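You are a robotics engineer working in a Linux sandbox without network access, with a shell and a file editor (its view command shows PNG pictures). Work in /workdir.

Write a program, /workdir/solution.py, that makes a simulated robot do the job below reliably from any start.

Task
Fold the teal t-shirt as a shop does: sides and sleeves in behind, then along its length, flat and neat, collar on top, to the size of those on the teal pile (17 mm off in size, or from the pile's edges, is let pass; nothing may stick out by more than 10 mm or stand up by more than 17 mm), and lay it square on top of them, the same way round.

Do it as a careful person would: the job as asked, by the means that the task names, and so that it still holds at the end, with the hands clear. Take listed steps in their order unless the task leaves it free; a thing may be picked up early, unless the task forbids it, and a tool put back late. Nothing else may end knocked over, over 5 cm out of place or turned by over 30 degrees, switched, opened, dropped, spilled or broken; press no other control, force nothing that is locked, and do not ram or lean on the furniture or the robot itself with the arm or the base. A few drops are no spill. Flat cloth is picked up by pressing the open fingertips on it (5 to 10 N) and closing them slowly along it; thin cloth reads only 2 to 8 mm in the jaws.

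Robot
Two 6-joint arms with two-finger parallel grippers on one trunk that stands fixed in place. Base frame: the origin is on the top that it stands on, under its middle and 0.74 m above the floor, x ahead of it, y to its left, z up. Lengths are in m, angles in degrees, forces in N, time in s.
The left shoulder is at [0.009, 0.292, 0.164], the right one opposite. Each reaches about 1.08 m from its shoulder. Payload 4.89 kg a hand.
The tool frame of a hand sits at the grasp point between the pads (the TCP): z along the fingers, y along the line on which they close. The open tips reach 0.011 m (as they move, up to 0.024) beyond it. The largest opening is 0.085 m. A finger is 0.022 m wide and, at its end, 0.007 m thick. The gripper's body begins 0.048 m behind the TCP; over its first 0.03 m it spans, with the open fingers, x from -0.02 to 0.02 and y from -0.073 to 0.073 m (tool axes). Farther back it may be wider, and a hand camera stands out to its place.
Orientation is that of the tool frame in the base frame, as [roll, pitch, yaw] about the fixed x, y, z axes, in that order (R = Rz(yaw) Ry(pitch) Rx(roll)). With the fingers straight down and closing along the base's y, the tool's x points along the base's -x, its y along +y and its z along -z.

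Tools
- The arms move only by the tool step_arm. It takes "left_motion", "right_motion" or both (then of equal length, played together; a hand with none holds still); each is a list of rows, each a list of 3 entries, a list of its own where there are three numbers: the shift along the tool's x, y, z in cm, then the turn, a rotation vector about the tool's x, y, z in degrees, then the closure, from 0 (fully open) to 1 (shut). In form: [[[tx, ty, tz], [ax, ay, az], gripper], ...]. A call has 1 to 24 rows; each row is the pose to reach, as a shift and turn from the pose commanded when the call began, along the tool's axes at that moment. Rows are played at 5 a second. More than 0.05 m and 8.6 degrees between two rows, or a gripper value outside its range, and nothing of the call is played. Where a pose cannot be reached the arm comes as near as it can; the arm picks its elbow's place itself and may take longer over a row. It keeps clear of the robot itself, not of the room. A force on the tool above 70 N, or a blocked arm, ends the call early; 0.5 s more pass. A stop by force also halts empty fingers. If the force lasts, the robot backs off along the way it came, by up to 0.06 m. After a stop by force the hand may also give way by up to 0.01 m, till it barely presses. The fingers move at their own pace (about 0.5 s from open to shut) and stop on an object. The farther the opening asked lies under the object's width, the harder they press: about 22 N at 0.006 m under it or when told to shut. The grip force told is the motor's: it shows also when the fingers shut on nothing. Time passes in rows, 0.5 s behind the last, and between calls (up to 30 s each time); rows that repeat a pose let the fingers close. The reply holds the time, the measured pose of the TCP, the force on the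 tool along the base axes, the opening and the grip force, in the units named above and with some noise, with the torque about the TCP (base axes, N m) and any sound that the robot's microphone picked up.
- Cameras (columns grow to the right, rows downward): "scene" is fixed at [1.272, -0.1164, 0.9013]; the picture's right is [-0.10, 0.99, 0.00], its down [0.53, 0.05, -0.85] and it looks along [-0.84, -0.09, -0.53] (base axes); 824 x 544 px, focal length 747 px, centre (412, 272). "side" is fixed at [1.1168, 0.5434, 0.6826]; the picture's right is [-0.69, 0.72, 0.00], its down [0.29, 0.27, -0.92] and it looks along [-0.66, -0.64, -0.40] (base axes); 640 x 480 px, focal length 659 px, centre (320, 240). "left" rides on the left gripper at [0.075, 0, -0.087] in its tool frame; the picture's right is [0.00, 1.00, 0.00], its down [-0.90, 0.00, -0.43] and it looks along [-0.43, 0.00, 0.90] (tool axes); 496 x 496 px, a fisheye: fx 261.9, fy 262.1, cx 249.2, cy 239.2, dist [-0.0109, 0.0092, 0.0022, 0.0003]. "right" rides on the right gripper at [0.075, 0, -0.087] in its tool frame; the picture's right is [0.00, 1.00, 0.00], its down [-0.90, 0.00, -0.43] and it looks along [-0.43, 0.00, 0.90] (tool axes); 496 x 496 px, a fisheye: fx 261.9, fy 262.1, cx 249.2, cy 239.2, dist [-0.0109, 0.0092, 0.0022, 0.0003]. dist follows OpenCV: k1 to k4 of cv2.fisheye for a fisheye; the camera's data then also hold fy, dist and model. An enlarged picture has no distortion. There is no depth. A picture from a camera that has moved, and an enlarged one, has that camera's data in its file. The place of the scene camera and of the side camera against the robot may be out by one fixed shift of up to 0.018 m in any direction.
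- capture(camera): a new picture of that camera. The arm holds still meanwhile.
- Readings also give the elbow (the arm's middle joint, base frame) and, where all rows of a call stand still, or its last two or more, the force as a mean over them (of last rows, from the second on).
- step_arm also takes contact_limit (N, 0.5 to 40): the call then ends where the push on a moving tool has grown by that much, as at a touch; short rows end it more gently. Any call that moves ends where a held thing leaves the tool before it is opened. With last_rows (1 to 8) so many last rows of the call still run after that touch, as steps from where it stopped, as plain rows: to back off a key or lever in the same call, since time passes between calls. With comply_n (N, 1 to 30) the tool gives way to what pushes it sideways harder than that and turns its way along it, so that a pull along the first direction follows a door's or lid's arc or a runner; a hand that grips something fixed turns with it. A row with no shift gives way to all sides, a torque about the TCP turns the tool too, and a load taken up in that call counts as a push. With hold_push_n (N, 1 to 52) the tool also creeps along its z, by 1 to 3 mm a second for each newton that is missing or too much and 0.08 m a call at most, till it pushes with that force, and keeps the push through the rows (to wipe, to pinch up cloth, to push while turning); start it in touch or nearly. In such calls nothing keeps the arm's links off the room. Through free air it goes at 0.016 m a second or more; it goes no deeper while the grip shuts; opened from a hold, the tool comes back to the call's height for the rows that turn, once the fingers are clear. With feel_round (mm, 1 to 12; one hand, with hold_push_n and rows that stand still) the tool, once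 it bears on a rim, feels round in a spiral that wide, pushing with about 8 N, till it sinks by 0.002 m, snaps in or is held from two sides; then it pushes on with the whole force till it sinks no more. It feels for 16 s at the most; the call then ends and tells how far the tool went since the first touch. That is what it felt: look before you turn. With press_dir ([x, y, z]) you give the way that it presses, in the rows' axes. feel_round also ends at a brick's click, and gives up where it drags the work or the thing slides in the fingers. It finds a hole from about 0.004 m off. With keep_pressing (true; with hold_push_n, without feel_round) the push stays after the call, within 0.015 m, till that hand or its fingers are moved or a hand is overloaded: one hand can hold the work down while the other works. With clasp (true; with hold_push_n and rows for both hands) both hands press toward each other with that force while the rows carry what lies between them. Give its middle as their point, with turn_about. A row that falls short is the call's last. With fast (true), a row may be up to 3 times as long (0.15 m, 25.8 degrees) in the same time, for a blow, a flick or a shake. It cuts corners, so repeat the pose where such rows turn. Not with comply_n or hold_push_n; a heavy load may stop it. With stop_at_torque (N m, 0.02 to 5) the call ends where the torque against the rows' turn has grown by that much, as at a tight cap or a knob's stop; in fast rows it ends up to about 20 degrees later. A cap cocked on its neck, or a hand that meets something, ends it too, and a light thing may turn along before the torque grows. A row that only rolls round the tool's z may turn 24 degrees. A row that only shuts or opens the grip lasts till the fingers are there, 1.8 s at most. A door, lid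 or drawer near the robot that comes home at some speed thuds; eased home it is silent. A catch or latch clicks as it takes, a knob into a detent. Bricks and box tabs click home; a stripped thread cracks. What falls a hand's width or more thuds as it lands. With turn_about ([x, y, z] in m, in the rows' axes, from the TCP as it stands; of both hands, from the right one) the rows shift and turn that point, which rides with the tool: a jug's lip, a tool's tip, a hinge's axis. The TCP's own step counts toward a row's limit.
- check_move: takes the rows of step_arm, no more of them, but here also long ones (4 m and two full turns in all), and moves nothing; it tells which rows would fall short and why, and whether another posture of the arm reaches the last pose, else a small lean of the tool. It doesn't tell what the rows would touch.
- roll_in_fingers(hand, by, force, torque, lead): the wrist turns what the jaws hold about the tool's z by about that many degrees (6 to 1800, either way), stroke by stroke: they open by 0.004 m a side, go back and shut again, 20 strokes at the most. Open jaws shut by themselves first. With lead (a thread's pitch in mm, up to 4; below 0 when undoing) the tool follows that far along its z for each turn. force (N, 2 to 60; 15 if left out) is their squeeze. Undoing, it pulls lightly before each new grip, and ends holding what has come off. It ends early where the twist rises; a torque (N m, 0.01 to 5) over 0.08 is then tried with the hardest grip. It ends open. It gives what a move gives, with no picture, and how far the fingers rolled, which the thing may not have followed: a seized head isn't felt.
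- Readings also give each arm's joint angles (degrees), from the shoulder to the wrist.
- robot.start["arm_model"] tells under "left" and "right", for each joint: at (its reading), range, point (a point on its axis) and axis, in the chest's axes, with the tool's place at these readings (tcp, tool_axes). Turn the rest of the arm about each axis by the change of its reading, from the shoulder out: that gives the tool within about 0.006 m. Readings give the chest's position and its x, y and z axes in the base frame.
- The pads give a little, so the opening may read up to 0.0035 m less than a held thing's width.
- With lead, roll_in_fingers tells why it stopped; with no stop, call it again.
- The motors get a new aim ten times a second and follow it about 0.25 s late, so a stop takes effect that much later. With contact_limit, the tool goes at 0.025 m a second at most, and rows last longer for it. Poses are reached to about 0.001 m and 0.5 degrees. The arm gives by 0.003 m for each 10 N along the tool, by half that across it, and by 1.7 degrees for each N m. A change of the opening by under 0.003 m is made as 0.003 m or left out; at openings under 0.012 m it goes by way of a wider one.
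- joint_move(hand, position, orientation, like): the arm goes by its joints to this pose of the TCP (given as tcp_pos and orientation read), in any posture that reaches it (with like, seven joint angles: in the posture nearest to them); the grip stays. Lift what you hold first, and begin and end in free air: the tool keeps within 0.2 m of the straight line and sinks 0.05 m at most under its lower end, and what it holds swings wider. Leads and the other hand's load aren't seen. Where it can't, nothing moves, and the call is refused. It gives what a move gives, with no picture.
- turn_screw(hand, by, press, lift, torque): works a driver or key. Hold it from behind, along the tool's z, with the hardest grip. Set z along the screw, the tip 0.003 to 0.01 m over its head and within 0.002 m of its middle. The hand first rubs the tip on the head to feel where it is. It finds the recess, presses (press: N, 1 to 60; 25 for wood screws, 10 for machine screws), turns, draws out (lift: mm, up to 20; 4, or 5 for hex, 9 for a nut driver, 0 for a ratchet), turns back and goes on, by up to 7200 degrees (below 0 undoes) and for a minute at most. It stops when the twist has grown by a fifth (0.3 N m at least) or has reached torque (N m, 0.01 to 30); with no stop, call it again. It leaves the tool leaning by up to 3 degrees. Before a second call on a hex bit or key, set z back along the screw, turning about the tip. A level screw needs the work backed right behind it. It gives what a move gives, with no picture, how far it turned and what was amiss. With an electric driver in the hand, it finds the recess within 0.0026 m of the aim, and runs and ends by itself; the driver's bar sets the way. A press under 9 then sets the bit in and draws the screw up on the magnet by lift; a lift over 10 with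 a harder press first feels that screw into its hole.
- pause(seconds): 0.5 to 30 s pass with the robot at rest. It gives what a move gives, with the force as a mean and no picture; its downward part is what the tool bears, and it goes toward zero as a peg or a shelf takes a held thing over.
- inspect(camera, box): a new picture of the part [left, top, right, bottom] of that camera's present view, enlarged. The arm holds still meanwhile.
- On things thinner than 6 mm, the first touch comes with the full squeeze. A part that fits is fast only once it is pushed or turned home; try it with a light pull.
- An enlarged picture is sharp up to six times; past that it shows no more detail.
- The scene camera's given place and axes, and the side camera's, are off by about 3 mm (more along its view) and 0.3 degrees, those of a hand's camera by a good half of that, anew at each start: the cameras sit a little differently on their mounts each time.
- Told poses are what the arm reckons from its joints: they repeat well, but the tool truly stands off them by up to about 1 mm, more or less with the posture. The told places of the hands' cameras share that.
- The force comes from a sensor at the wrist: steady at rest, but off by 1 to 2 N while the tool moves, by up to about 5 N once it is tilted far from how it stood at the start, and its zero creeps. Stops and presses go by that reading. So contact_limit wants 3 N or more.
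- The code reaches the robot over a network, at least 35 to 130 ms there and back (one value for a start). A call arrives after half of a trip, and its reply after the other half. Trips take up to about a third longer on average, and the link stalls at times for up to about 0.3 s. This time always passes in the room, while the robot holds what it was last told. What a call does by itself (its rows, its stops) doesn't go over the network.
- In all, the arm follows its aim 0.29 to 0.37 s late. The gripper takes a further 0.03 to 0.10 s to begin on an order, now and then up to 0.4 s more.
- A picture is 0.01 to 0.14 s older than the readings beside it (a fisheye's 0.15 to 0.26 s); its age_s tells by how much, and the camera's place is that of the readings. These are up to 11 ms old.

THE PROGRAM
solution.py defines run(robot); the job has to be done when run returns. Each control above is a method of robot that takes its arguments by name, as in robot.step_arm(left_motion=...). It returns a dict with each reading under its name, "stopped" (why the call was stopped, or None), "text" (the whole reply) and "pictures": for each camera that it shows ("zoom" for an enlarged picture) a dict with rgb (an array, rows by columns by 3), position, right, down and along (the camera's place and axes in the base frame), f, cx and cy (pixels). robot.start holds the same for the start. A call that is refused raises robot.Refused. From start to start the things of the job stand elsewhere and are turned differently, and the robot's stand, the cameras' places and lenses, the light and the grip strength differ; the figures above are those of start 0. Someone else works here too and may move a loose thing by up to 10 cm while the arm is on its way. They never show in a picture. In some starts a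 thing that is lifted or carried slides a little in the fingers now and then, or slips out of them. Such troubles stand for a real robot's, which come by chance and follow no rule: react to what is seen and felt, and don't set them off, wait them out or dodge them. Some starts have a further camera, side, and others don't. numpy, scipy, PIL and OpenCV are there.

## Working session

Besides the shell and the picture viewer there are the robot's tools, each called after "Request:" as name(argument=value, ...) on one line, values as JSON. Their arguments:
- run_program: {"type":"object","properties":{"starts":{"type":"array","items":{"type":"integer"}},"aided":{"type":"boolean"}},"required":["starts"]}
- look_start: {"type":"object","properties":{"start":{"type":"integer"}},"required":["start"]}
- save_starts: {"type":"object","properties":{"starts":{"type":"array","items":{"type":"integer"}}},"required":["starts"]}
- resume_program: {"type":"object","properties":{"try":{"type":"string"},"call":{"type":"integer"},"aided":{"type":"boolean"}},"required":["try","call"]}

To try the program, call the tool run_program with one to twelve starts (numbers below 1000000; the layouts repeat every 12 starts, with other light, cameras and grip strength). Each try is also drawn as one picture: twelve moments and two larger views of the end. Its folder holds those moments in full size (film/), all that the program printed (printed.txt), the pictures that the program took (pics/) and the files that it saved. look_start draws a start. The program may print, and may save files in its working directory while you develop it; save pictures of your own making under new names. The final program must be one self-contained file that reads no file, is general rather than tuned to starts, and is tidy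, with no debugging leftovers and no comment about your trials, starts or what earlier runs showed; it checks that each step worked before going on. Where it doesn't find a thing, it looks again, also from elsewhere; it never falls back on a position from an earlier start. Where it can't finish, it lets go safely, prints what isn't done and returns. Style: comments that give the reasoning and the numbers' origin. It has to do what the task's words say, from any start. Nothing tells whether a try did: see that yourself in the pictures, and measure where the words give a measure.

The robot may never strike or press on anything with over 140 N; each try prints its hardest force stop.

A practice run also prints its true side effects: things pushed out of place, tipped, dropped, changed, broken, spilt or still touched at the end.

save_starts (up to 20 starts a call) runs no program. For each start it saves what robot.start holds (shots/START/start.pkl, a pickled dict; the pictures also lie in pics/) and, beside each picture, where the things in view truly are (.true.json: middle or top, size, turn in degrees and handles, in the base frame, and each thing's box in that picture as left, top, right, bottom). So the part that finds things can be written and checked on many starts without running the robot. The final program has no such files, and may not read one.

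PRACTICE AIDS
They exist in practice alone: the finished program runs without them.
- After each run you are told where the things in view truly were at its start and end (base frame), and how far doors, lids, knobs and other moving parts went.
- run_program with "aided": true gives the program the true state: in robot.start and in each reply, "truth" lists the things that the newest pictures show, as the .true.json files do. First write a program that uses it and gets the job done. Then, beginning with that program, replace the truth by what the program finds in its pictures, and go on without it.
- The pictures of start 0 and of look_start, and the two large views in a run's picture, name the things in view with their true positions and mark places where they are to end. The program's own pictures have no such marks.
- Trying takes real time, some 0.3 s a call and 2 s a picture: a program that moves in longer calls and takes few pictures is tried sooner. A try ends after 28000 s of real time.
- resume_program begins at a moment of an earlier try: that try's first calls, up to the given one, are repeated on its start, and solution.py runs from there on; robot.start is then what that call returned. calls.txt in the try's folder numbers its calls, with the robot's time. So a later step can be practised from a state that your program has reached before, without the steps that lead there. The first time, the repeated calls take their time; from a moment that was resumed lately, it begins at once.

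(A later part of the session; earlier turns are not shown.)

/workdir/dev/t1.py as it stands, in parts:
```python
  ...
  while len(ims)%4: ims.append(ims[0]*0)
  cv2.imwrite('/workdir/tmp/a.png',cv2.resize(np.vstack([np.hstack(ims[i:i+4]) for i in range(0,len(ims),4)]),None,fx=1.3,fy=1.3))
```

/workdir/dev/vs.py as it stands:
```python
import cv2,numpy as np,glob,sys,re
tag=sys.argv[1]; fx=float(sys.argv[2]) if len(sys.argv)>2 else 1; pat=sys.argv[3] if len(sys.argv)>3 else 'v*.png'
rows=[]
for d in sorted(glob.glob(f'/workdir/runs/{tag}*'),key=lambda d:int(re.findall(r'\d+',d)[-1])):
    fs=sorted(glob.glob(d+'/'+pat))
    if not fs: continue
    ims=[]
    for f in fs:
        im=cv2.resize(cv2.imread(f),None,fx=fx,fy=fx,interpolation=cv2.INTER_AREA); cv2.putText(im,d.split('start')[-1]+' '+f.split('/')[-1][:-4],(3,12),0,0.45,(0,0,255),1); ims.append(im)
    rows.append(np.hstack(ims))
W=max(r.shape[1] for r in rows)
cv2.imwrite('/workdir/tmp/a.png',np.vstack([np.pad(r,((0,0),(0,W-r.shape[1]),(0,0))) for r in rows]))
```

Request:
run_program(starts=[0,1,2,3,4,5,6,7,8,9,10,11], aided=true)

```text
start 0: the program ran to its end; ended at 214 s after 114 calls; force stops 0; side effects: none; picture: runs/018_start0/film.png
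truly, at the start (base frame, m): teal t-shirt middle [0.191, -0.082, 0.032], its own corners (two of the hem, then the upper outer ends) [[0.268, -0.042, 0.002], [0.2, -0.083, 0.002], [0.115, -0.002, 0.001], [0.268, -0.136, 0.001]], the middle of its top edge [0.097, -0.083, 0.002], 21% lying open; folded teal t-shirt middle [0.38, -0.281, 0.031], turned 90.0 degrees; folded teal t-shirt middle [0.37, -0.284, 0.01], turned 87.0 degrees
truly, at the end (base frame, m): teal t-shirt middle [0.346, 0.052, 0.012], its own corners (two of the hem, then the upper outer ends) [[0.302, 0.312, 0.002], [0.301, 0.094, 0.002], [0.264, -0.194, 0.014], [0.381, 0.178, 0.002]], the middle of its top edge [0.35, -0.056, 0.002], 40% lying open; folded teal t-shirt middle [0.38, -0.281, 0.031], turned 90.0 degrees; folded teal t-shirt middle [0.37, -0.284, 0.01], turned 87.0 degrees

start 1: the program ran to its end; ended at 76 s after 49 calls; force stops 0; side effects: none; picture: runs/018_start1/film.png
truly, at the start (base frame, m): teal t-shirt middle [0.229, -0.058, 0.032], its own corners (two of the hem, then the upper outer ends) [[0.301, -0.009, 0.002], [0.238, -0.058, 0.002], [0.144, 0.012, 0.001], [0.312, -0.102, 0.001]], the middle of its top edge [0.136, -0.07, 0.002], 20% lying open; folded teal t-shirt middle [0.381, -0.301, 0.031], turned 95.0 degrees; folded teal t-shirt middle [0.369, -0.308, 0.01], turned 92.0 degrees
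truly, at the end (base frame, m): teal t-shirt middle [0.381, 0.111, 0.017], its own corners (two of the hem, then the upper outer ends) [[0.386, -0.151, 0.003], [0.433, 0.058, 0.002], [0.377, 0.367, 0.019], [0.387, -0.003, 0.001]], the middle of its top edge [0.395, 0.235, 0.002], 26% lying open; folded teal t-shirt middle [0.381, -0.301, 0.031], turned 95.0 degrees; folded teal t-shirt middle [0.369, -0.308, 0.01], turned 92.0 degrees

start 2: the program ran to its end; ended at 360 s after 205 calls; force stops 0; side effects: none; picture: runs/018_start2/film.png
truly, at the start (base frame, m): teal t-shirt middle [0.245, -0.008, 0.032], its own corners (two of the hem, then the upper outer ends) [[0.332, -0.01, 0.002], [0.253, -0.013, 0.002], [0.217, 0.098, 0.001], [0.287, -0.092, 0.001]], the middle of its top edge [0.163, 0.037, 0.002], 21% lying open; folded teal t-shirt middle [0.304, -0.369, 0.031], turned 90.0 degrees; folded teal t-shirt middle [0.294, -0.372, 0.01], turned 88.0 degrees
truly, at the end (base frame, m): teal t-shirt middle [0.36, -0.315, 0.031], its own corners (two of the hem, then the upper outer ends) [[0.419, -0.475, 0.007], [0.239, -0.434, 0.05], [0.346, -0.293, 0.052], [0.506, -0.262, 0.001]], the middle of its top edge [0.425, -0.206, 0.002], 44% lying open; folded teal t-shirt middle [0.299, -0.4, 0.031], turned 98.0 degrees; folded teal t-shirt middle [0.286, -0.399, 0.01], turned 93.0 degrees

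start 3: the program ran to its end; ended at 194 s after 109 calls; force stops 0; side effects: none; picture: runs/018_start3/film.png
truly, at the start (base frame, m): teal t-shirt middle [0.238, -0.172, 0.032], its own corners (two of the hem, then the upper outer ends) [[0.325, -0.182, 0.002], [0.245, -0.178, 0.002], [0.221, -0.063, 0.001], [0.272, -0.259, 0.001]], the middle of its top edge [0.16, -0.119, 0.002], 21% lying open; folded teal t-shirt middle [0.363, -0.465, 0.031], turned 88.0 degrees; folded teal t-shirt middle [0.353, -0.466, 0.01], turned 85.0 degrees
truly, at the end (base frame, m): teal t-shirt middle [0.422, -0.003, 0.006], its own corners (two of the hem, then the upper outer ends) [[0.32, -0.017, 0.002], [0.516, -0.24, 0.002], [0.246, -0.142, 0.012], [0.514, 0.252, 0.012]], the middle of its top edge [0.308, 0.097, 0.002], 65% lying open; folded teal t-shirt middle [0.363, -0.465, 0.031], turned 88.0 degrees; folded teal t-shirt middle [0.353, -0.466, 0.01], turned 85.0 degrees

start 4: the program ran to its end; ended at 34 s after 19 calls; force stops 0; side effects: none; picture: runs/018_start4/film.png
truly, at the start (base frame, m): teal t-shirt middle [0.284, 0.384, 0.032], its own corners (two of the hem, then the upper outer ends) [[0.202, 0.357, 0.002], [0.276, 0.386, 0.002], [0.346, 0.292, 0.001], [0.218, 0.449, 0.001]], the middle of its top edge [0.377, 0.368, 0.002], 20% lying open; folded teal t-shirt middle [0.252, 0.621, 0.031], turned -94.0 degrees; folded teal t-shirt middle [0.262, 0.62, 0.01], turned -96.0 degrees
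truly, at the end (base frame, m): teal t-shirt middle [0.381, 0.091, 0.016], its own corners (two of the hem, then the upper outer ends) [[0.319, 0.035, 0.017], [0.421, -0.082, 0.002], [0.368, -0.107, 0.003], [0.346, 0.288, 0.001]], the middle of its top edge [0.343, 0.057, 0.027], 31% lying open; folded teal t-shirt middle [0.252, 0.621, 0.031], turned -94.0 degrees

start 5: the program ran to its end; ended at 222 s after 130 calls; force stops 0; side effects: none; picture: runs/018_start5/film.png
truly, at the start (base frame, m): teal t-shirt middle [0.15, -0.22, 0.032], its own corners (two of the hem, then the upper outer ends) [[0.235, -0.235, 0.002], [0.156, -0.226, 0.002], [0.139, -0.11, 0.001], [0.178, -0.309, 0.001]], the middle of its top edge [0.075, -0.163, 0.002], 21% lying open; folded teal t-shirt middle [0.315, -0.534, 0.031], turned 83.0 degrees; folded teal t-shirt middle [0.305, -0.53, 0.01], turned 80.0 degrees
truly, at the end (base frame, m): teal t-shirt middle [0.385, -0.028, 0.016], its own corners (two of the hem, then the upper outer ends) [[0.384, 0.237, 0.002], [0.471, 0.048, 0.004], [0.368, -0.171, 0.027], [0.373, 0.036, 0.001]], the middle of its top edge [0.351, -0.181, 0.008], 30% lying open

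start 6: the program ran to its end; ended at 137 s after 80 calls; force stops 0; side effects: none; picture: runs/018_start6/film.png
truly, at the start (base frame, m): teal t-shirt middle [0.19, -0.072, 0.032], its own corners (two of the hem, then the upper outer ends) [[0.272, -0.044, 0.002], [0.198, -0.075, 0.001], [0.126, 0.018, 0.001], [0.257, -0.136, 0.001]], the middle of its top edge [0.097, -0.059, 0.002], 20% lying open; folded teal t-shirt middle [0.277, -0.248, 0.031], turned 119.0 degrees; folded teal t-shirt middle [0.271, -0.252, 0.01], turned 116.0 degrees
truly, at the end (base frame, m): teal t-shirt middle [0.343, 0.175, 0.015], its own corners (two of the hem, then the upper outer ends) [[0.294, 0.138, 0.001], [0.287, -0.061, 0.005], [0.4, 0.038, 0.002], [0.309, 0.427, 0.001]], the middle of its top edge [0.374, 0.259, 0.002], 38% lying open; folded teal t-shirt middle [0.277, -0.248, 0.031], turned 119.0 degrees; folded teal t-shirt middle [0.271, -0.252, 0.01], turned 116.0 degrees

start 7: the program ran to its end; ended at 259 s after 160 calls; force stops 0; side effects: shirt pile was pushed out of place; picture: runs/018_start7/film.png
truly, at the start (base frame, m): teal t-shirt middle [0.311, 0.309, 0.032], its own corners (two of the hem, then the upper outer ends) [[0.224, 0.303, 0.002], [0.303, 0.314, 0.002], [0.349, 0.206, 0.001], [0.261, 0.389, 0.001]], the middle of its top edge [0.397, 0.273, 0.002], 20% lying open; folded teal t-shirt middle [0.264, 0.654, 0.031], turned -84.0 degrees; folded teal t-shirt middle [0.276, 0.663, 0.01], turned -87.0 degrees
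truly, at the end (base frame, m): teal t-shirt middle [0.335, 0.632, 0.058], its own corners (two of the hem, then the upper outer ends) [[0.456, 0.753, 0.046], [0.455, 0.633, 0.051], [0.321, 0.669, 0.056], [0.338, 0.624, 0.06]], the middle of its top edge [0.374, 0.586, 0.079], 28% lying open; folded teal t-shirt middle [0.37, 0.647, 0.031], turned -81.0 degrees; folded teal t-shirt middle [0.381, 0.656, 0.01], turned -83.0 degrees

start 8: the program ran to its end; ended at 140 s after 80 calls; force stops 0; side effects: none; picture: runs/018_start8/film.png
truly, at the start (base frame, m): teal t-shirt middle [0.225, -0.084, 0.032], its own corners (two of the hem, then the upper outer ends) [[0.309, -0.065, 0.002], [0.233, -0.087, 0.002], [0.172, 0.013, 0.001], [0.285, -0.155, 0.001]], the middle of its top edge [0.134, -0.059, 0.002], 21% lying open; folded teal t-shirt middle [0.377, -0.329, 0.031], turned 82.0 degrees; folded teal t-shirt middle [0.367, -0.325, 0.01], turned 80.0 degrees
truly, at the end (base frame, m): teal t-shirt middle [0.371, 0.03, 0.016], its own corners (two of the hem, then the upper outer ends) [[0.331, 0.009, 0.002], [0.344, -0.212, 0.003], [0.392, -0.097, 0.003], [0.351, 0.284, 0.007]], the middle of its top edge [0.368, 0.134, 0.002], 33% lying open; folded teal t-shirt middle [0.377, -0.329, 0.031], turned 82.0 degrees; folded teal t-shirt middle [0.367, -0.325, 0.01], turned 80.0 degrees

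start 9: the program ran to its end; ended at 169 s after 93 calls; force stops 0; side effects: none; picture: runs/018_start9/film.png
truly, at the start (base frame, m): teal t-shirt middle [0.232, 0.043, 0.032], its own corners (two of the hem, then the upper outer ends) [[0.149, 0.018, 0.002], [0.223, 0.047, 0.002], [0.292, -0.049, 0.001], [0.166, 0.109, 0.001]], the middle of its top edge [0.324, 0.027, 0.002], 21% lying open; folded teal t-shirt middle [0.214, 0.226, 0.031], turned -74.0 degrees
truly, at the end (base frame, m): teal t-shirt middle [0.353, -0.377, 0.028], its own corners (two of the hem, then the upper outer ends) [[0.476, -0.189, 0.002], [0.38, -0.418, 0.003], [0.412, -0.419, 0.061], [0.304, -0.308, 0.001]], the middle of its top edge [0.315, -0.494, 0.019], 25% lying open; folded teal t-shirt middle [0.214, 0.226, 0.031], turned -74.0 degrees

start 10: the program ran to its end; ended at 161 s after 94 calls; force stops 0; side effects: none; picture: runs/018_start10/film.png
truly, at the start (base frame, m): teal t-shirt middle [0.296, -0.044, 0.032], its own corners (two of the hem, then the upper outer ends) [[0.382, -0.032, 0.002], [0.304, -0.047, 0.002], [0.251, 0.057, 0.001], [0.35, -0.12, 0.001]], the middle of its top edge [0.207, -0.012, 0.002], 21% lying open; folded teal t-shirt middle [0.284, -0.27, 0.031], turned 107.0 degrees; folded teal t-shirt middle [0.275, -0.282, 0.01], turned 104.0 degrees
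truly, at the end (base frame, m): teal t-shirt middle [0.367, 0.051, 0.014], its own corners (two of the hem, then the upper outer ends) [[0.392, 0.297, 0.008], [0.441, 0.091, 0.002], [0.389, -0.206, 0.027], [0.353, 0.18, 0.001]], the middle of its top edge [0.345, -0.058, 0.002], 35% lying open; folded teal t-shirt middle [0.285, -0.279, 0.031], turned 107.0 degrees; folded teal t-shirt middle [0.275, -0.284, 0.01], turned 104.0 degrees

start 11: the program ran to its end; ended at 77 s after 43 calls; force stops 0; side effects: none; picture: runs/018_start11/film.png
truly, at the start (base frame, m): teal t-shirt middle [0.242, -0.009, 0.032], its own corners (two of the hem, then the upper outer ends) [[0.327, -0.03, 0.002], [0.248, -0.016, 0.002], [0.238, 0.101, 0.001], [0.265, -0.1, 0.001]], the middle of its top edge [0.171, 0.052, 0.002], 20% lying open; folded teal t-shirt middle [0.38, -0.338, 0.031], turned 80.0 degrees; folded teal t-shirt middle [0.37, -0.336, 0.01], turned 77.0 degrees
truly, at the end (base frame, m): teal t-shirt middle [0.363, 0.023, 0.015], its own corners (two of the hem, then the upper outer ends) [[0.393, -0.231, 0.008], [0.415, -0.016, 0.002], [0.378, 0.285, 0.012], [0.365, -0.106, 0.001]], the middle of its top edge [0.36, 0.143, 0.002], 31% lying open; folded teal t-shirt middle [0.38, -0.338, 0.031], turned 80.0 degrees; folded teal t-shirt middle [0.37, -0.336, 0.01], turned 77.0 degrees
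```

```bash
cd /workdir; for n in 0 1 2 3 4 5 6 7 8 9 10 11; do echo "== $n"; grep -v -E '^  step|^TRUTH|^pinched|^bearings|^view' runs/018_start$n/log.txt | cut -c1-230; done
```

```text
== 0
V {'n': 0, 'tries': 2, 'scoop': 1, 'hold': 'A', 'clear': 0.05}
lie 0.133 140.8 False ((0.000 0.000) (0.000 0.000) (0.618 0.000)) 0.215
TROUBLE a hand has lost the shirt
lie 0.184 140.4 False ((0.458 0.000) (0.000 0.000) (0.000 0.000)) 0.299
taut 0.480 2.300
diagonal None (0.807 0.503 0.772 0.505) 32.1
taut 0.492 3.000
diagonal left (0.817 0.488 0.725 0.504) 0.000
taut 0.500 3.400
lie 0.773 -0.454 True ((0.648 0.781) (0.999 0.832) (0.000 0.957)) 0.932
taut 0.480 2.200
diagonal None (0.696 0.653 0.942 0.989) 0.000
TROUBLE a hand has lost the shirt
== 1
V {'n': 1, 'tries': 2, 'scoop': 0, 'hold': 'A', 'clear': 0.08}
lie 0.149 139.2 False ((0.000 0.000) (0.000 0.000) (0.629 0.000)) 0.213
TROUBLE a hand has lost the shirt
lie 0.181 -139.6 False ((0.000 0.693) (0.572 0.000) (0.000 0.000)) 0.305
TROUBLE a hand has lost the shirt
== 2
V {'n': 2, 'tries': 2, 'scoop': 1, 'hold': 'B', 'clear': 0.12}
lie 0.153 103.7 False ((0.000 0.000) (0.000 0.000) (0.632 0.000)) 0.217
taut 0.500 2.200
diagonal None (0.871 0.486 0.721 0.491) 27.3
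taut 0.500 2.100
diagonal left (0.821 0.483 0.778 0.496) 0.000
taut 0.500 3.800
lie 0.756 0.182 True ((0.715 0.675) (0.996 0.993) (0.000 0.000)) 0.904
taut 0.440 2.300
taut 0.480 2.900
diagonal None (0.703 0.513 0.764 0.000) 0.000
taut 0.500 3.700
lie 0.884 -1.164 True ((0.787 0.840) (0.993 0.995) (0.973 0.974)) 1.080
TROUBLE a hand has lost the shirt
lie 0.181 -141.7 False ((0.000 0.379) (0.722 0.000) (0.000 0.000)) 0.331
taut 0.500 2.900
diagonal None (0.489 0.821 0.495 0.820) 0.000
taut 0.427 2.900
lie 0.862 5.367 True ((0.852 0.826) (0.904 0.927) (0.973 0.974)) 1.014
EDGES side 0.567+0.002j -172.8 sides -92/145 -93/153 -93/155 -93/157 -91/157 -88/158 -88/214 -89/237 -90/202 -89/135 ends -27/383 -24/401 4/391 10/410 13/398
EDGES side 0.567+0.002j -172.8 sides -99/79 -99/94 -98/98 -97/100 -95/101 -93/101 -93/101 -95/103 -95/105 ends -19/382 -23/399 5/387 -6/404 7/391
strip 0.705 0.019 0.021
EDGES packet 0.420+0.058j -17.4 sides -90/101 -95/107 -96/103 -98/97 ends 4/181 1/170 0/147 8/135 18/147
shift 0.000+0.000j
EDGES packet 0.473-0.080j 177.4 sides -107/136 -138/126 -151/114 -161/104 ends -18/198 -6/204 3/204 5/201 -3/199
pile 0.308-0.392j -174.0 (((0.307 -0.389 0.031) 185.0) ((0.295 -0.385 0.010) 180.0))
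pile 0.308-0.392j -174.0 (((0.299 -0.400 0.031) 188.0) ((0.286 -0.399 0.010) 183.0))
EDGES placed 0.422-0.380j -174.0 sides -179/94 -188/94 -172/93 -138/93 -140/96 ends -70/199 -30/216 -24/215 -29/224 -16/210
== 3
V {'n': 3, 'tries': 2, 'scoop': 0, 'hold': 'B', 'clear': 0.05}
lie 0.123 110.9 False ((0.000 0.000) (0.000 0.000) (0.627 0.000)) 0.216
taut 0.500 2.200
diagonal None (0.643 0.667 0.964 0.987) 30.6
TROUBLE a hand has lost the shirt
lie 0.227 143.0 False ((0.654 0.000) (0.000 0.566) (0.000 0.000)) 0.319
taut 0.500 3.100
diagonal None (0.000 0.657 0.000 0.957) 18.8
taut 0.403 4.500
diagonal right (0.292 0.734 0.417 0.989) 0.000
taut 0.480 2.200
diagonal right (0.000 0.700 0.000 0.000) 0.000
taut 0.384 3.500
lie 0.608 1.841 True ((0.851 0.000) (0.942 0.977) (0.000 0.000)) 0.848
taut 0.500 2.400
TEXT ()
TROUBLE stopped in row 13 (right hand): the held thing left the tool; the commanded pose is now the measured one
== 4
V {'n': 4, 'tries': 2, 'scoop': 1, 'hold': 'A', 'clear': 0.08}
lie 0.126 -72.6 False ((0.000 0.000) (0.000 0.000) (0.632 0.161)) 0.212
TEXT (left hand out of reach, approached as far as the arm can: row 14 (row 14: the arm would meet the robot's body; short by 0.004 m and 0.0 degrees))
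TROUBLE a hand fell short of its aim
lie 0.153 -58.8 False ((0.000 0.000) (0.000 0.000) (0.632 0.000)) 0.213
TEXT ()
TROUBLE stopped in row 2 (left hand): the held thing left the tool; the commanded pose is now the measured one
== 5
V {'n': 5, 'tries': 2, 'scoop': 0, 'hold': 'A', 'clear': 0.12}
lie 0.165 93.6 False ((0.000 0.000) (0.000 0.000) (0.633 0.000)) 0.221
taut 0.480 2.600
diagonal None (0.649 0.592 0.943 0.805) 30.8
taut 0.500 4.000
diagonal left (0.665 0.469 0.684 0.512) 0.000
taut 0.460 2.700
lie 0.589 3.862 True ((0.646 0.458) (0.999 0.992) (0.000 0.000)) 0.720
taut 0.500 4.100
diagonal None (0.677 0.718 0.966 0.983) 0.000
TROUBLE a hand has lost the shirt
lie 0.259 -143.3 False ((0.000 0.476) (0.657 0.000) (0.000 0.000)) 0.343
taut 0.500 3.500
diagonal None (0.000 0.644 0.000 0.956) 14.0
taut 0.392 4.300
diagonal right (0.445 0.738 0.480 0.990) 0.000
TROUBLE a hand has lost the shirt
== 6
V {'n': 6, 'tries': 2, 'scoop': 1, 'hold': 'B', 'clear': 0.05}
lie 0.124 -59.2 False ((0.000 0.000) (0.000 0.000) (0.000 0.000)) 0.203
TROUBLE a hand has lost the shirt
lie 0.227 -39.0 False ((0.833 0.000) (0.000 0.602) (0.000 0.000)) 0.334
taut 0.500 2.900
diagonal None (0.847 0.000 0.802 0.000) 28.8
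taut 0.482 3.700
diagonal left (0.674 0.591 0.864 0.893) 15.0
TROUBLE a hand has lost the shirt
== 7
V {'n': 7, 'tries': 2, 'scoop': 0, 'hold': 'B', 'clear': 0.08}
lie 0.114 -41.4 False ((0.000 0.000) (0.000 0.000) (0.438 0.000)) 0.214
TROUBLE a hand has lost the shirt
lie 0.151 -118.0 False ((0.000 0.000) (0.000 0.000) (0.000 0.719)) 0.188
taut 0.402 2.100
taut 0.480 3.300
diagonal None (0.729 0.491 0.764 0.000) 0.000
taut 0.500 3.400
lie 0.920 -0.597 True ((0.846 0.848) (0.999 0.993) (0.984 0.987)) 1.061
EDGES side 0.565-0.002j 179.5 sides -102/153 -103/155 -101/157 -100/157 -97/157 -96/159 -94/210 -95/245 -96/215 -94/134 ends -6/410 -7/424 -8/414 -10/420 -10/409
EDGES side 0.565-0.002j 179.5 sides -100/96 -102/98 -104/98 -104/98 -104/97 -106/95 -106/91 -112/90 -113/88 -112/84 ends -10/415 -8/421 -8/413 -9/421 -10/407
strip 0.541 0.020 0.021
EDGES packet 0.407-0.050j 23.0 sides -100/96 -102/102 -109/102 -112/100 -101/97 ends -3/214 -1/215 2/216 0/217 -1/222
shift 0.120-0.100j
pile 0.385+0.554j 7.076 (((0.382 0.551 0.031) 7.000) ((0.394 0.560 0.010) 4.000))
EDGES packet 0.237-0.009j 2.857 sides -97/97 -100/103 -107/103 -106/102 -98/99 ends -3/217 0/218 2/219 1/220 -2/223
pile 0.385+0.553j 6.903 (((0.382 0.551 0.031) 7.000) ((0.394 0.560 0.010) 4.000))
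pile 0.385+0.553j 6.903 (((0.384 0.552 0.031) 7.000) ((0.396 0.561 0.010) 4.000))
EDGES placed 0.271+0.539j 6.903 sides -105/76 -113/92 -114/100 -102/108 -84/109 ends 3/201 -9/216 -18/207 -19/218 22/213
TROUBLE the pile is not to be seen
== 8
V {'n': 8, 'tries': 2, 'scoop': 1, 'hold': 'A', 'clear': 0.12}
lie 0.149 119.3 False ((0.000 0.000) (0.000 0.000) (0.627 0.000)) 0.215
taut 0.500 2.500
diagonal None (0.887 0.491 0.696 0.482) 27.2
taut 0.491 2.200
diagonal left (0.699 0.724 0.999 0.999) 0.446
TROUBLE a hand has lost the shirt
lie 0.269 52.8 False ((0.000 0.000) (0.783 0.000) (0.000 0.000)) 0.430
TROUBLE a hand has lost the shirt
== 9
V {'n': 9, 'tries': 2, 'scoop': 0, 'hold': 'A', 'clear': 0.05}
lie 0.106 138.7 False ((0.000 0.000) (0.000 0.000) (0.000 0.454)) 0.194
taut 0.426 2.400
taut 0.443 2.600
taut 0.500 2.500
diagonal None (0.782 0.499 0.777 0.496) 0.000
taut 0.480 2.100
lie 0.707 -0.507 True ((0.494 0.808) (0.987 0.987) (0.000 0.000)) 0.871
TROUBLE a hand has lost the shirt
lie 0.232 33.8 False ((0.000 0.685) (0.558 0.000) (0.000 0.000)) 0.355
TROUBLE a hand has lost the shirt
== 10
V {'n': 10, 'tries': 2, 'scoop': 1, 'hold': 'B', 'clear': 0.08}
lie 0.112 148.7 False ((0.000 0.000) (0.000 0.000) (0.000 0.000)) 0.211
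TROUBLE a hand has lost the shirt
lie 0.193 37.4 False ((0.000 0.459) (0.701 0.000) (0.000 0.000)) 0.281
taut 0.500 3.600
diagonal None (0.779 0.474 0.774 0.482) 29.6
taut 0.500 3.900
diagonal left (0.828 0.488 0.764 0.503) 0.000
taut 0.500 2.500
lie 0.781 -0.233 True ((0.702 0.806) (0.894 0.905) (0.000 0.918)) 0.948
TROUBLE a hand has lost the shirt
== 11
V {'n': 11, 'tries': 2, 'scoop': 0, 'hold': 'B', 'clear': 0.12}
lie 0.118 -23.3 False ((0.000 0.000) (0.000 0.000) (0.000 0.674)) 0.215
TROUBLE a hand has lost the shirt
lie 0.130 -81.4 False ((0.000 0.000) (0.000 0.000) (0.377 0.000)) 0.251
TROUBLE a hand has lost the shirt
```

```bash
cd /workdir; cut -c1-200 runs/018_start1/log.txt | head -70; python3 dev/vs.py 018 0.3 'v*.jpg'; python3 -c "
import cv2; print(cv2.imread('tmp/a.png').shape)"
```

```text
V {'n': 1, 'tries': 2, 'scoop': 0, 'hold': 'A', 'clear': 0.08}
  step 7 t 2.100 real 1  err 0.001 (l (0.400 0.340 0.404) [-0.3, -1.0, -0.5] 0.0400) (r (0.400 -0.340 0.404) [-0.2, -0.5, 0.2] 0.0400)
bearings (0.379-0.303j -0.995-0.098j) 0.554 0.214-0.076j 0.060
  step 10 t 5.300 real 7  err 0.001 (r (0.293 -0.076 0.405) [-0.2, -0.1, -0.2] 0.0400) (l (0.420 0.500 0.323) [-0.4, -1.0, -1.0] 0.0400)
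TRUTH view 1 t 5.300 ((0.301 -0.009 0.002) (0.238 -0.058 0.002) (0.144 0.012 0.001) (0.312 -0.102 0.001)) (0.136 -0.070 0.002) top 0.108 open 0.200 rect (0.193 0.112)
lie 0.149 139.2 False ((0.000 0.000) (0.000 0.000) (0.629 0.000)) 0.213
  step 10 t 8.400 real 12  err 0.001 (r (0.420 -0.501 0.324) [-0.5, -0.2, -0.1] 0.0400)
  step 19 t 12.9 real 19  err 0.001 (l (0.136 0.021 0.026) [-0.5, 0.4, 4.3] 0.0301)
  step 2 t 14.2 real 27  err 0.001 (l (0.137 0.020 0.026) [0.1, 0.3, 4.5] 0.0019)
pinched ((left 0.002))
  step 17 t 18.3 real 57  err 0.001 (l (0.359 -0.088 0.584) [-1.0, 0.2, -2.1] 0.0016) (r (0.420 -0.451 0.324) [-0.1, -0.1, 0.2] 0.0400)
  step 15 t 21.9 real 81  err 0.000 (l (0.360 0.298 0.203) [0.0, -0.6, -1.5] 0.0016)
  step 10 t 24.8 real 97  err 0.001 (r (0.409 -0.040 0.324) [-0.5, -0.3, 0.1] 0.0400)
TRUTH view 2 t 24.8 ((0.303 -0.076 0.002) (0.414 0.050 0.020) (0.373 0.298 0.173) (0.445 -0.059 0.018)) (0.338 0.132 0.033) top 0.187 open 0.340 rect (0.356 0.055)
  step 11 t 28.2 real 119  err 0.003 (r (0.310 -0.073 0.028) [-1.3, 0.2, 8.7] 0.0301)
  step 2 t 29.4 real 128  err 0.003 (r (0.311 -0.073 0.029) [-0.9, 1.1, 7.0] 0.0016)
pinched ((right 0.002))
  step 10 t 32.1 real 170  err 0.001 (l (0.360 0.270 0.424) [-0.3, -0.6, -1.0] 0.0016) (r (0.359 -0.131 0.424) [-0.1, 0.1, -0.1] 0.0016)
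  step 1 t 33.0 real 185  err 0.001 (l (0.360 0.280 0.424) [0.4, -1.2, -0.9] 0.0016) (r (0.360 -0.140 0.423) [-0.3, 0.4, -0.6] 0.0016)
  step 1 t 33.8 real 199  err 0.000 (l (0.360 0.290 0.424) [0.2, -0.9, -1.2] 0.0016) (r (0.360 -0.150 0.424) [-0.4, 0.9, -0.5] 0.0016)
  step 1 t 34.7 real 210  err 0.001 (l (0.360 0.300 0.423) [-0.9, -1.0, -0.4] 0.0016) (r (0.360 -0.160 0.424) [-0.4, 0.9, -0.5] 0.0016)
  step 1 t 35.5 real 219  err 0.000 (l (0.360 0.310 0.424) [0.4, 0.0, -1.1] 0.0016) (r (0.360 -0.170 0.424) [0.1, 0.5, -0.3] 0.0016)
  step 1 t 36.4 real 230  err 0.001 (l (0.360 0.319 0.424) [0.0, -0.9, -1.2] 0.0016) (r (0.360 -0.180 0.423) [0.3, 0.6, -0.2] 0.0016)
TROUBLE a hand has lost the shirt
  step 2 t 37.7 real 244  err 0.001 (l (0.360 0.320 0.424) [-0.5, -0.5, -0.6] 0.0400) (r (0.359 -0.180 0.423) [-0.3, 0.0, -0.4] 0.0403)
  step 8 t 39.9 real 253  err 0.000 (r (0.410 -0.040 0.404) [-0.5, 0.1, -0.1] 0.0403) (l (0.420 0.500 0.324) [0.0, 0.0, 0.1] 0.0397)
TRUTH view 3 t 39.9 ((0.372 -0.147 0.002) (0.425 0.046 0.002) (0.335 0.363 0.010) (0.380 -0.022 0.001)) (0.416 0.210 0.002) top 0.046 open 0.300 rect (0.502 0.042)
  step 8 t 42.7 real 257  err 0.001 (l (0.400 0.340 0.404) [0.3, 0.3, -0.8] 0.0397) (r (0.399 -0.340 0.404) [0.0, 0.5, -0.3] 0.0403)
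  step 9 t 45.5 real 262  err 0.001 (l (0.444 0.109 0.404) [-0.3, 0.7, -0.9] 0.0397) (r (0.420 -0.501 0.324) [0.1, 0.4, 0.1] 0.0403)
TRUTH view 4 t 45.5 ((0.372 -0.147 0.002) (0.425 0.046 0.002) (0.335 0.363 0.010) (0.380 -0.022 0.001)) (0.416 0.210 0.002) top 0.046 open 0.300 rect (0.502 0.042)
lie 0.181 -139.6 False ((0.000 0.693) (0.572 0.000) (0.000 0.000)) 0.305
  step 1 t 46.8 real 265  err 0.000 (r (0.420 -0.500 0.324) [0.3, 0.5, 0.1] 0.0403)
  step 14 t 50.5 real 270  err 0.001 (l (0.324 0.352 0.026) [-0.9, 0.7, 2.6] 0.0294)
  step 2 t 51.8 real 279  err 0.002 (l (0.324 0.351 0.026) [0.0, -0.6, 3.6] 0.0026)
pinched ((left 0.003))
  step 20 t 56.4 real 305  err 0.000 (l (0.358 -0.097 0.584) [0.1, 1.0, -1.6] 0.0019) (r (0.420 -0.460 0.324) [0.3, 0.0, -0.6] 0.0403)
  step 15 t 60.1 real 327  err 0.000 (l (0.360 0.288 0.203) [-0.4, -0.4, -1.1] 0.0019)
  step 10 t 62.9 real 344  err 0.001 (r (0.409 -0.050 0.324) [-0.2, -0.4, 0.0] 0.0403)
TRUTH view 5 t 62.9 ((0.298 -0.129 0.002) (0.431 0.031 0.017) (0.374 0.284 0.190) (0.433 -0.060 0.001)) (0.321 0.133 0.013) top 0.190 open 0.350 rect (0.353 0.038)
  step 11 t 66.3 real 368  err 0.002 (r (0.300 -0.120 0.027) [-1.2, -0.5, 5.1] 0.0294)
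  step 2 t 67.8 real 377  err 0.002 (r (0.301 -0.119 0.027) [-0.7, 1.3, 5.4] 0.0019)
pinched ((right 0.002))
  step 10 t 70.5 real 393  err 0.001 (l (0.360 0.270 0.424) [-0.1, -0.2, -0.8] 0.0019) (r (0.359 -0.131 0.424) [-0.2, 0.4, -0.7] 0.0019)
  step 1 t 71.3 real 398  err 0.000 (l (0.360 0.280 0.424) [-0.5, -0.4, -0.2] 0.0019) (r (0.360 -0.140 0.424) [-0.1, 0.8, -0.2] 0.0019)
  step 1 t 72.2 real 402  err 0.001 (l (0.360 0.290 0.424) [-0.1, -0.8, -1.0] 0.0019) (r (0.360 -0.150 0.424) [-0.3, 0.6, -0.4] 0.0019)
  step 1 t 73.0 real 406  err 0.001 (l (0.359 0.300 0.423) [0.0, -1.0, -1.2] 0.0019) (r (0.360 -0.161 0.424) [-0.2, 0.2, 0.0] 0.0019)
  step 1 t 73.9 real 410  err 0.001 (l (0.359 0.310 0.424) [-1.2, -1.1, -0.6] 0.0019) (r (0.360 -0.170 0.423) [0.0, 1.1, -0.3] 0.0019)
  step 1 t 74.8 real 413  err 0.001 (l (0.359 0.320 0.424) [-0.3, -1.2, -0.6] 0.0019) (r (0.360 -0.180 0.424) [-0.1, 0.6, -0.2] 0.0019)
TROUBLE a hand has lost the shirt
  step 2 t 76.0 real 424  err 0.001 (l (0.359 0.320 0.424) [0.0, -0.6, -0.4] 0.0400) (r (0.360 -0.180 0.424) [0.0, -0.1, -0.3] 0.0400)
(1308, 834, 3)Traceback (most recent call last):
  File "/workdir/dev/vs.py", line 10, in <module>
    rows.append(np.hstack(ims))
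                ~~~~~~~~~^^^^^
    return _nx.concatenate(arrs, 1, dtype=dtype, casting=casting)
           ~~~~~~~~~~~~~~~^^^^^^^^^^^^^^^^^^^^^^^^^^^^^^^^^^^^^^^
ValueError: all the input array dimensions except for the concatenation axis must match exactly, but along dimension 0, the array at index 0 has size 155 and the array at index 1 has size 115
```

```bash
cd /workdir; cat > dev/vs.py <<'E'
"""python3 dev/vs.py TAG height pattern [starts] [cols] -> tmp/a.png"""
import cv2,numpy as np,glob,sys,re
tag=sys.argv[1]; h=int(sys.argv[2]); pat=sys.argv[3]; only=sys.argv[4].split(',') if len(sys.argv)>4 and sys.argv[4]!='all' else None
Wd=int(sys.argv[5]) if len(sys.argv)>5 else 1900
rows=[]
for d in sorted(glob.glob(f'/workdir/runs/{tag}*'),key=lambda d:int(re.findall(r'\d+',d)[-1])):
    n=d.split('start')[-1]
    if only and n not in only: continue
    fs=sorted(glob.glob(d+'/'+pat),key=lambda f:int(re.findall(r'\d+',f)[-1])); row=[]
    for f in fs:
        im=cv2.imread(f); im=cv2.resize(im,(int(im.shape[1]*h/im.shape[0]),h),interpolation=cv2.INTER_AREA); cv2.putText(im,n+' '+f.split('/')[-1][:-4],(3,14),0,0.5,(0,0,255),2)
        if sum(i.shape[1] for i in row)+im.shape[1]>Wd: rows.append(np.hstack(row)); row=[]
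        row.append(im)
    if row: rows.append(np.hstack(row))
W=max(r.shape[1] for r in rows)
out=np.vstack([np.pad(r,((0,0),(0,W-r.shape[1]),(0,0))) for r in rows]); cv2.imwrite('/workdir/tmp/a.png',out); print(out.shape)
E
python3 dev/vs.py 018 260 '[vs][0-9]*.jpg' 2,7
```

```text
(2340, 1889, 3)
```

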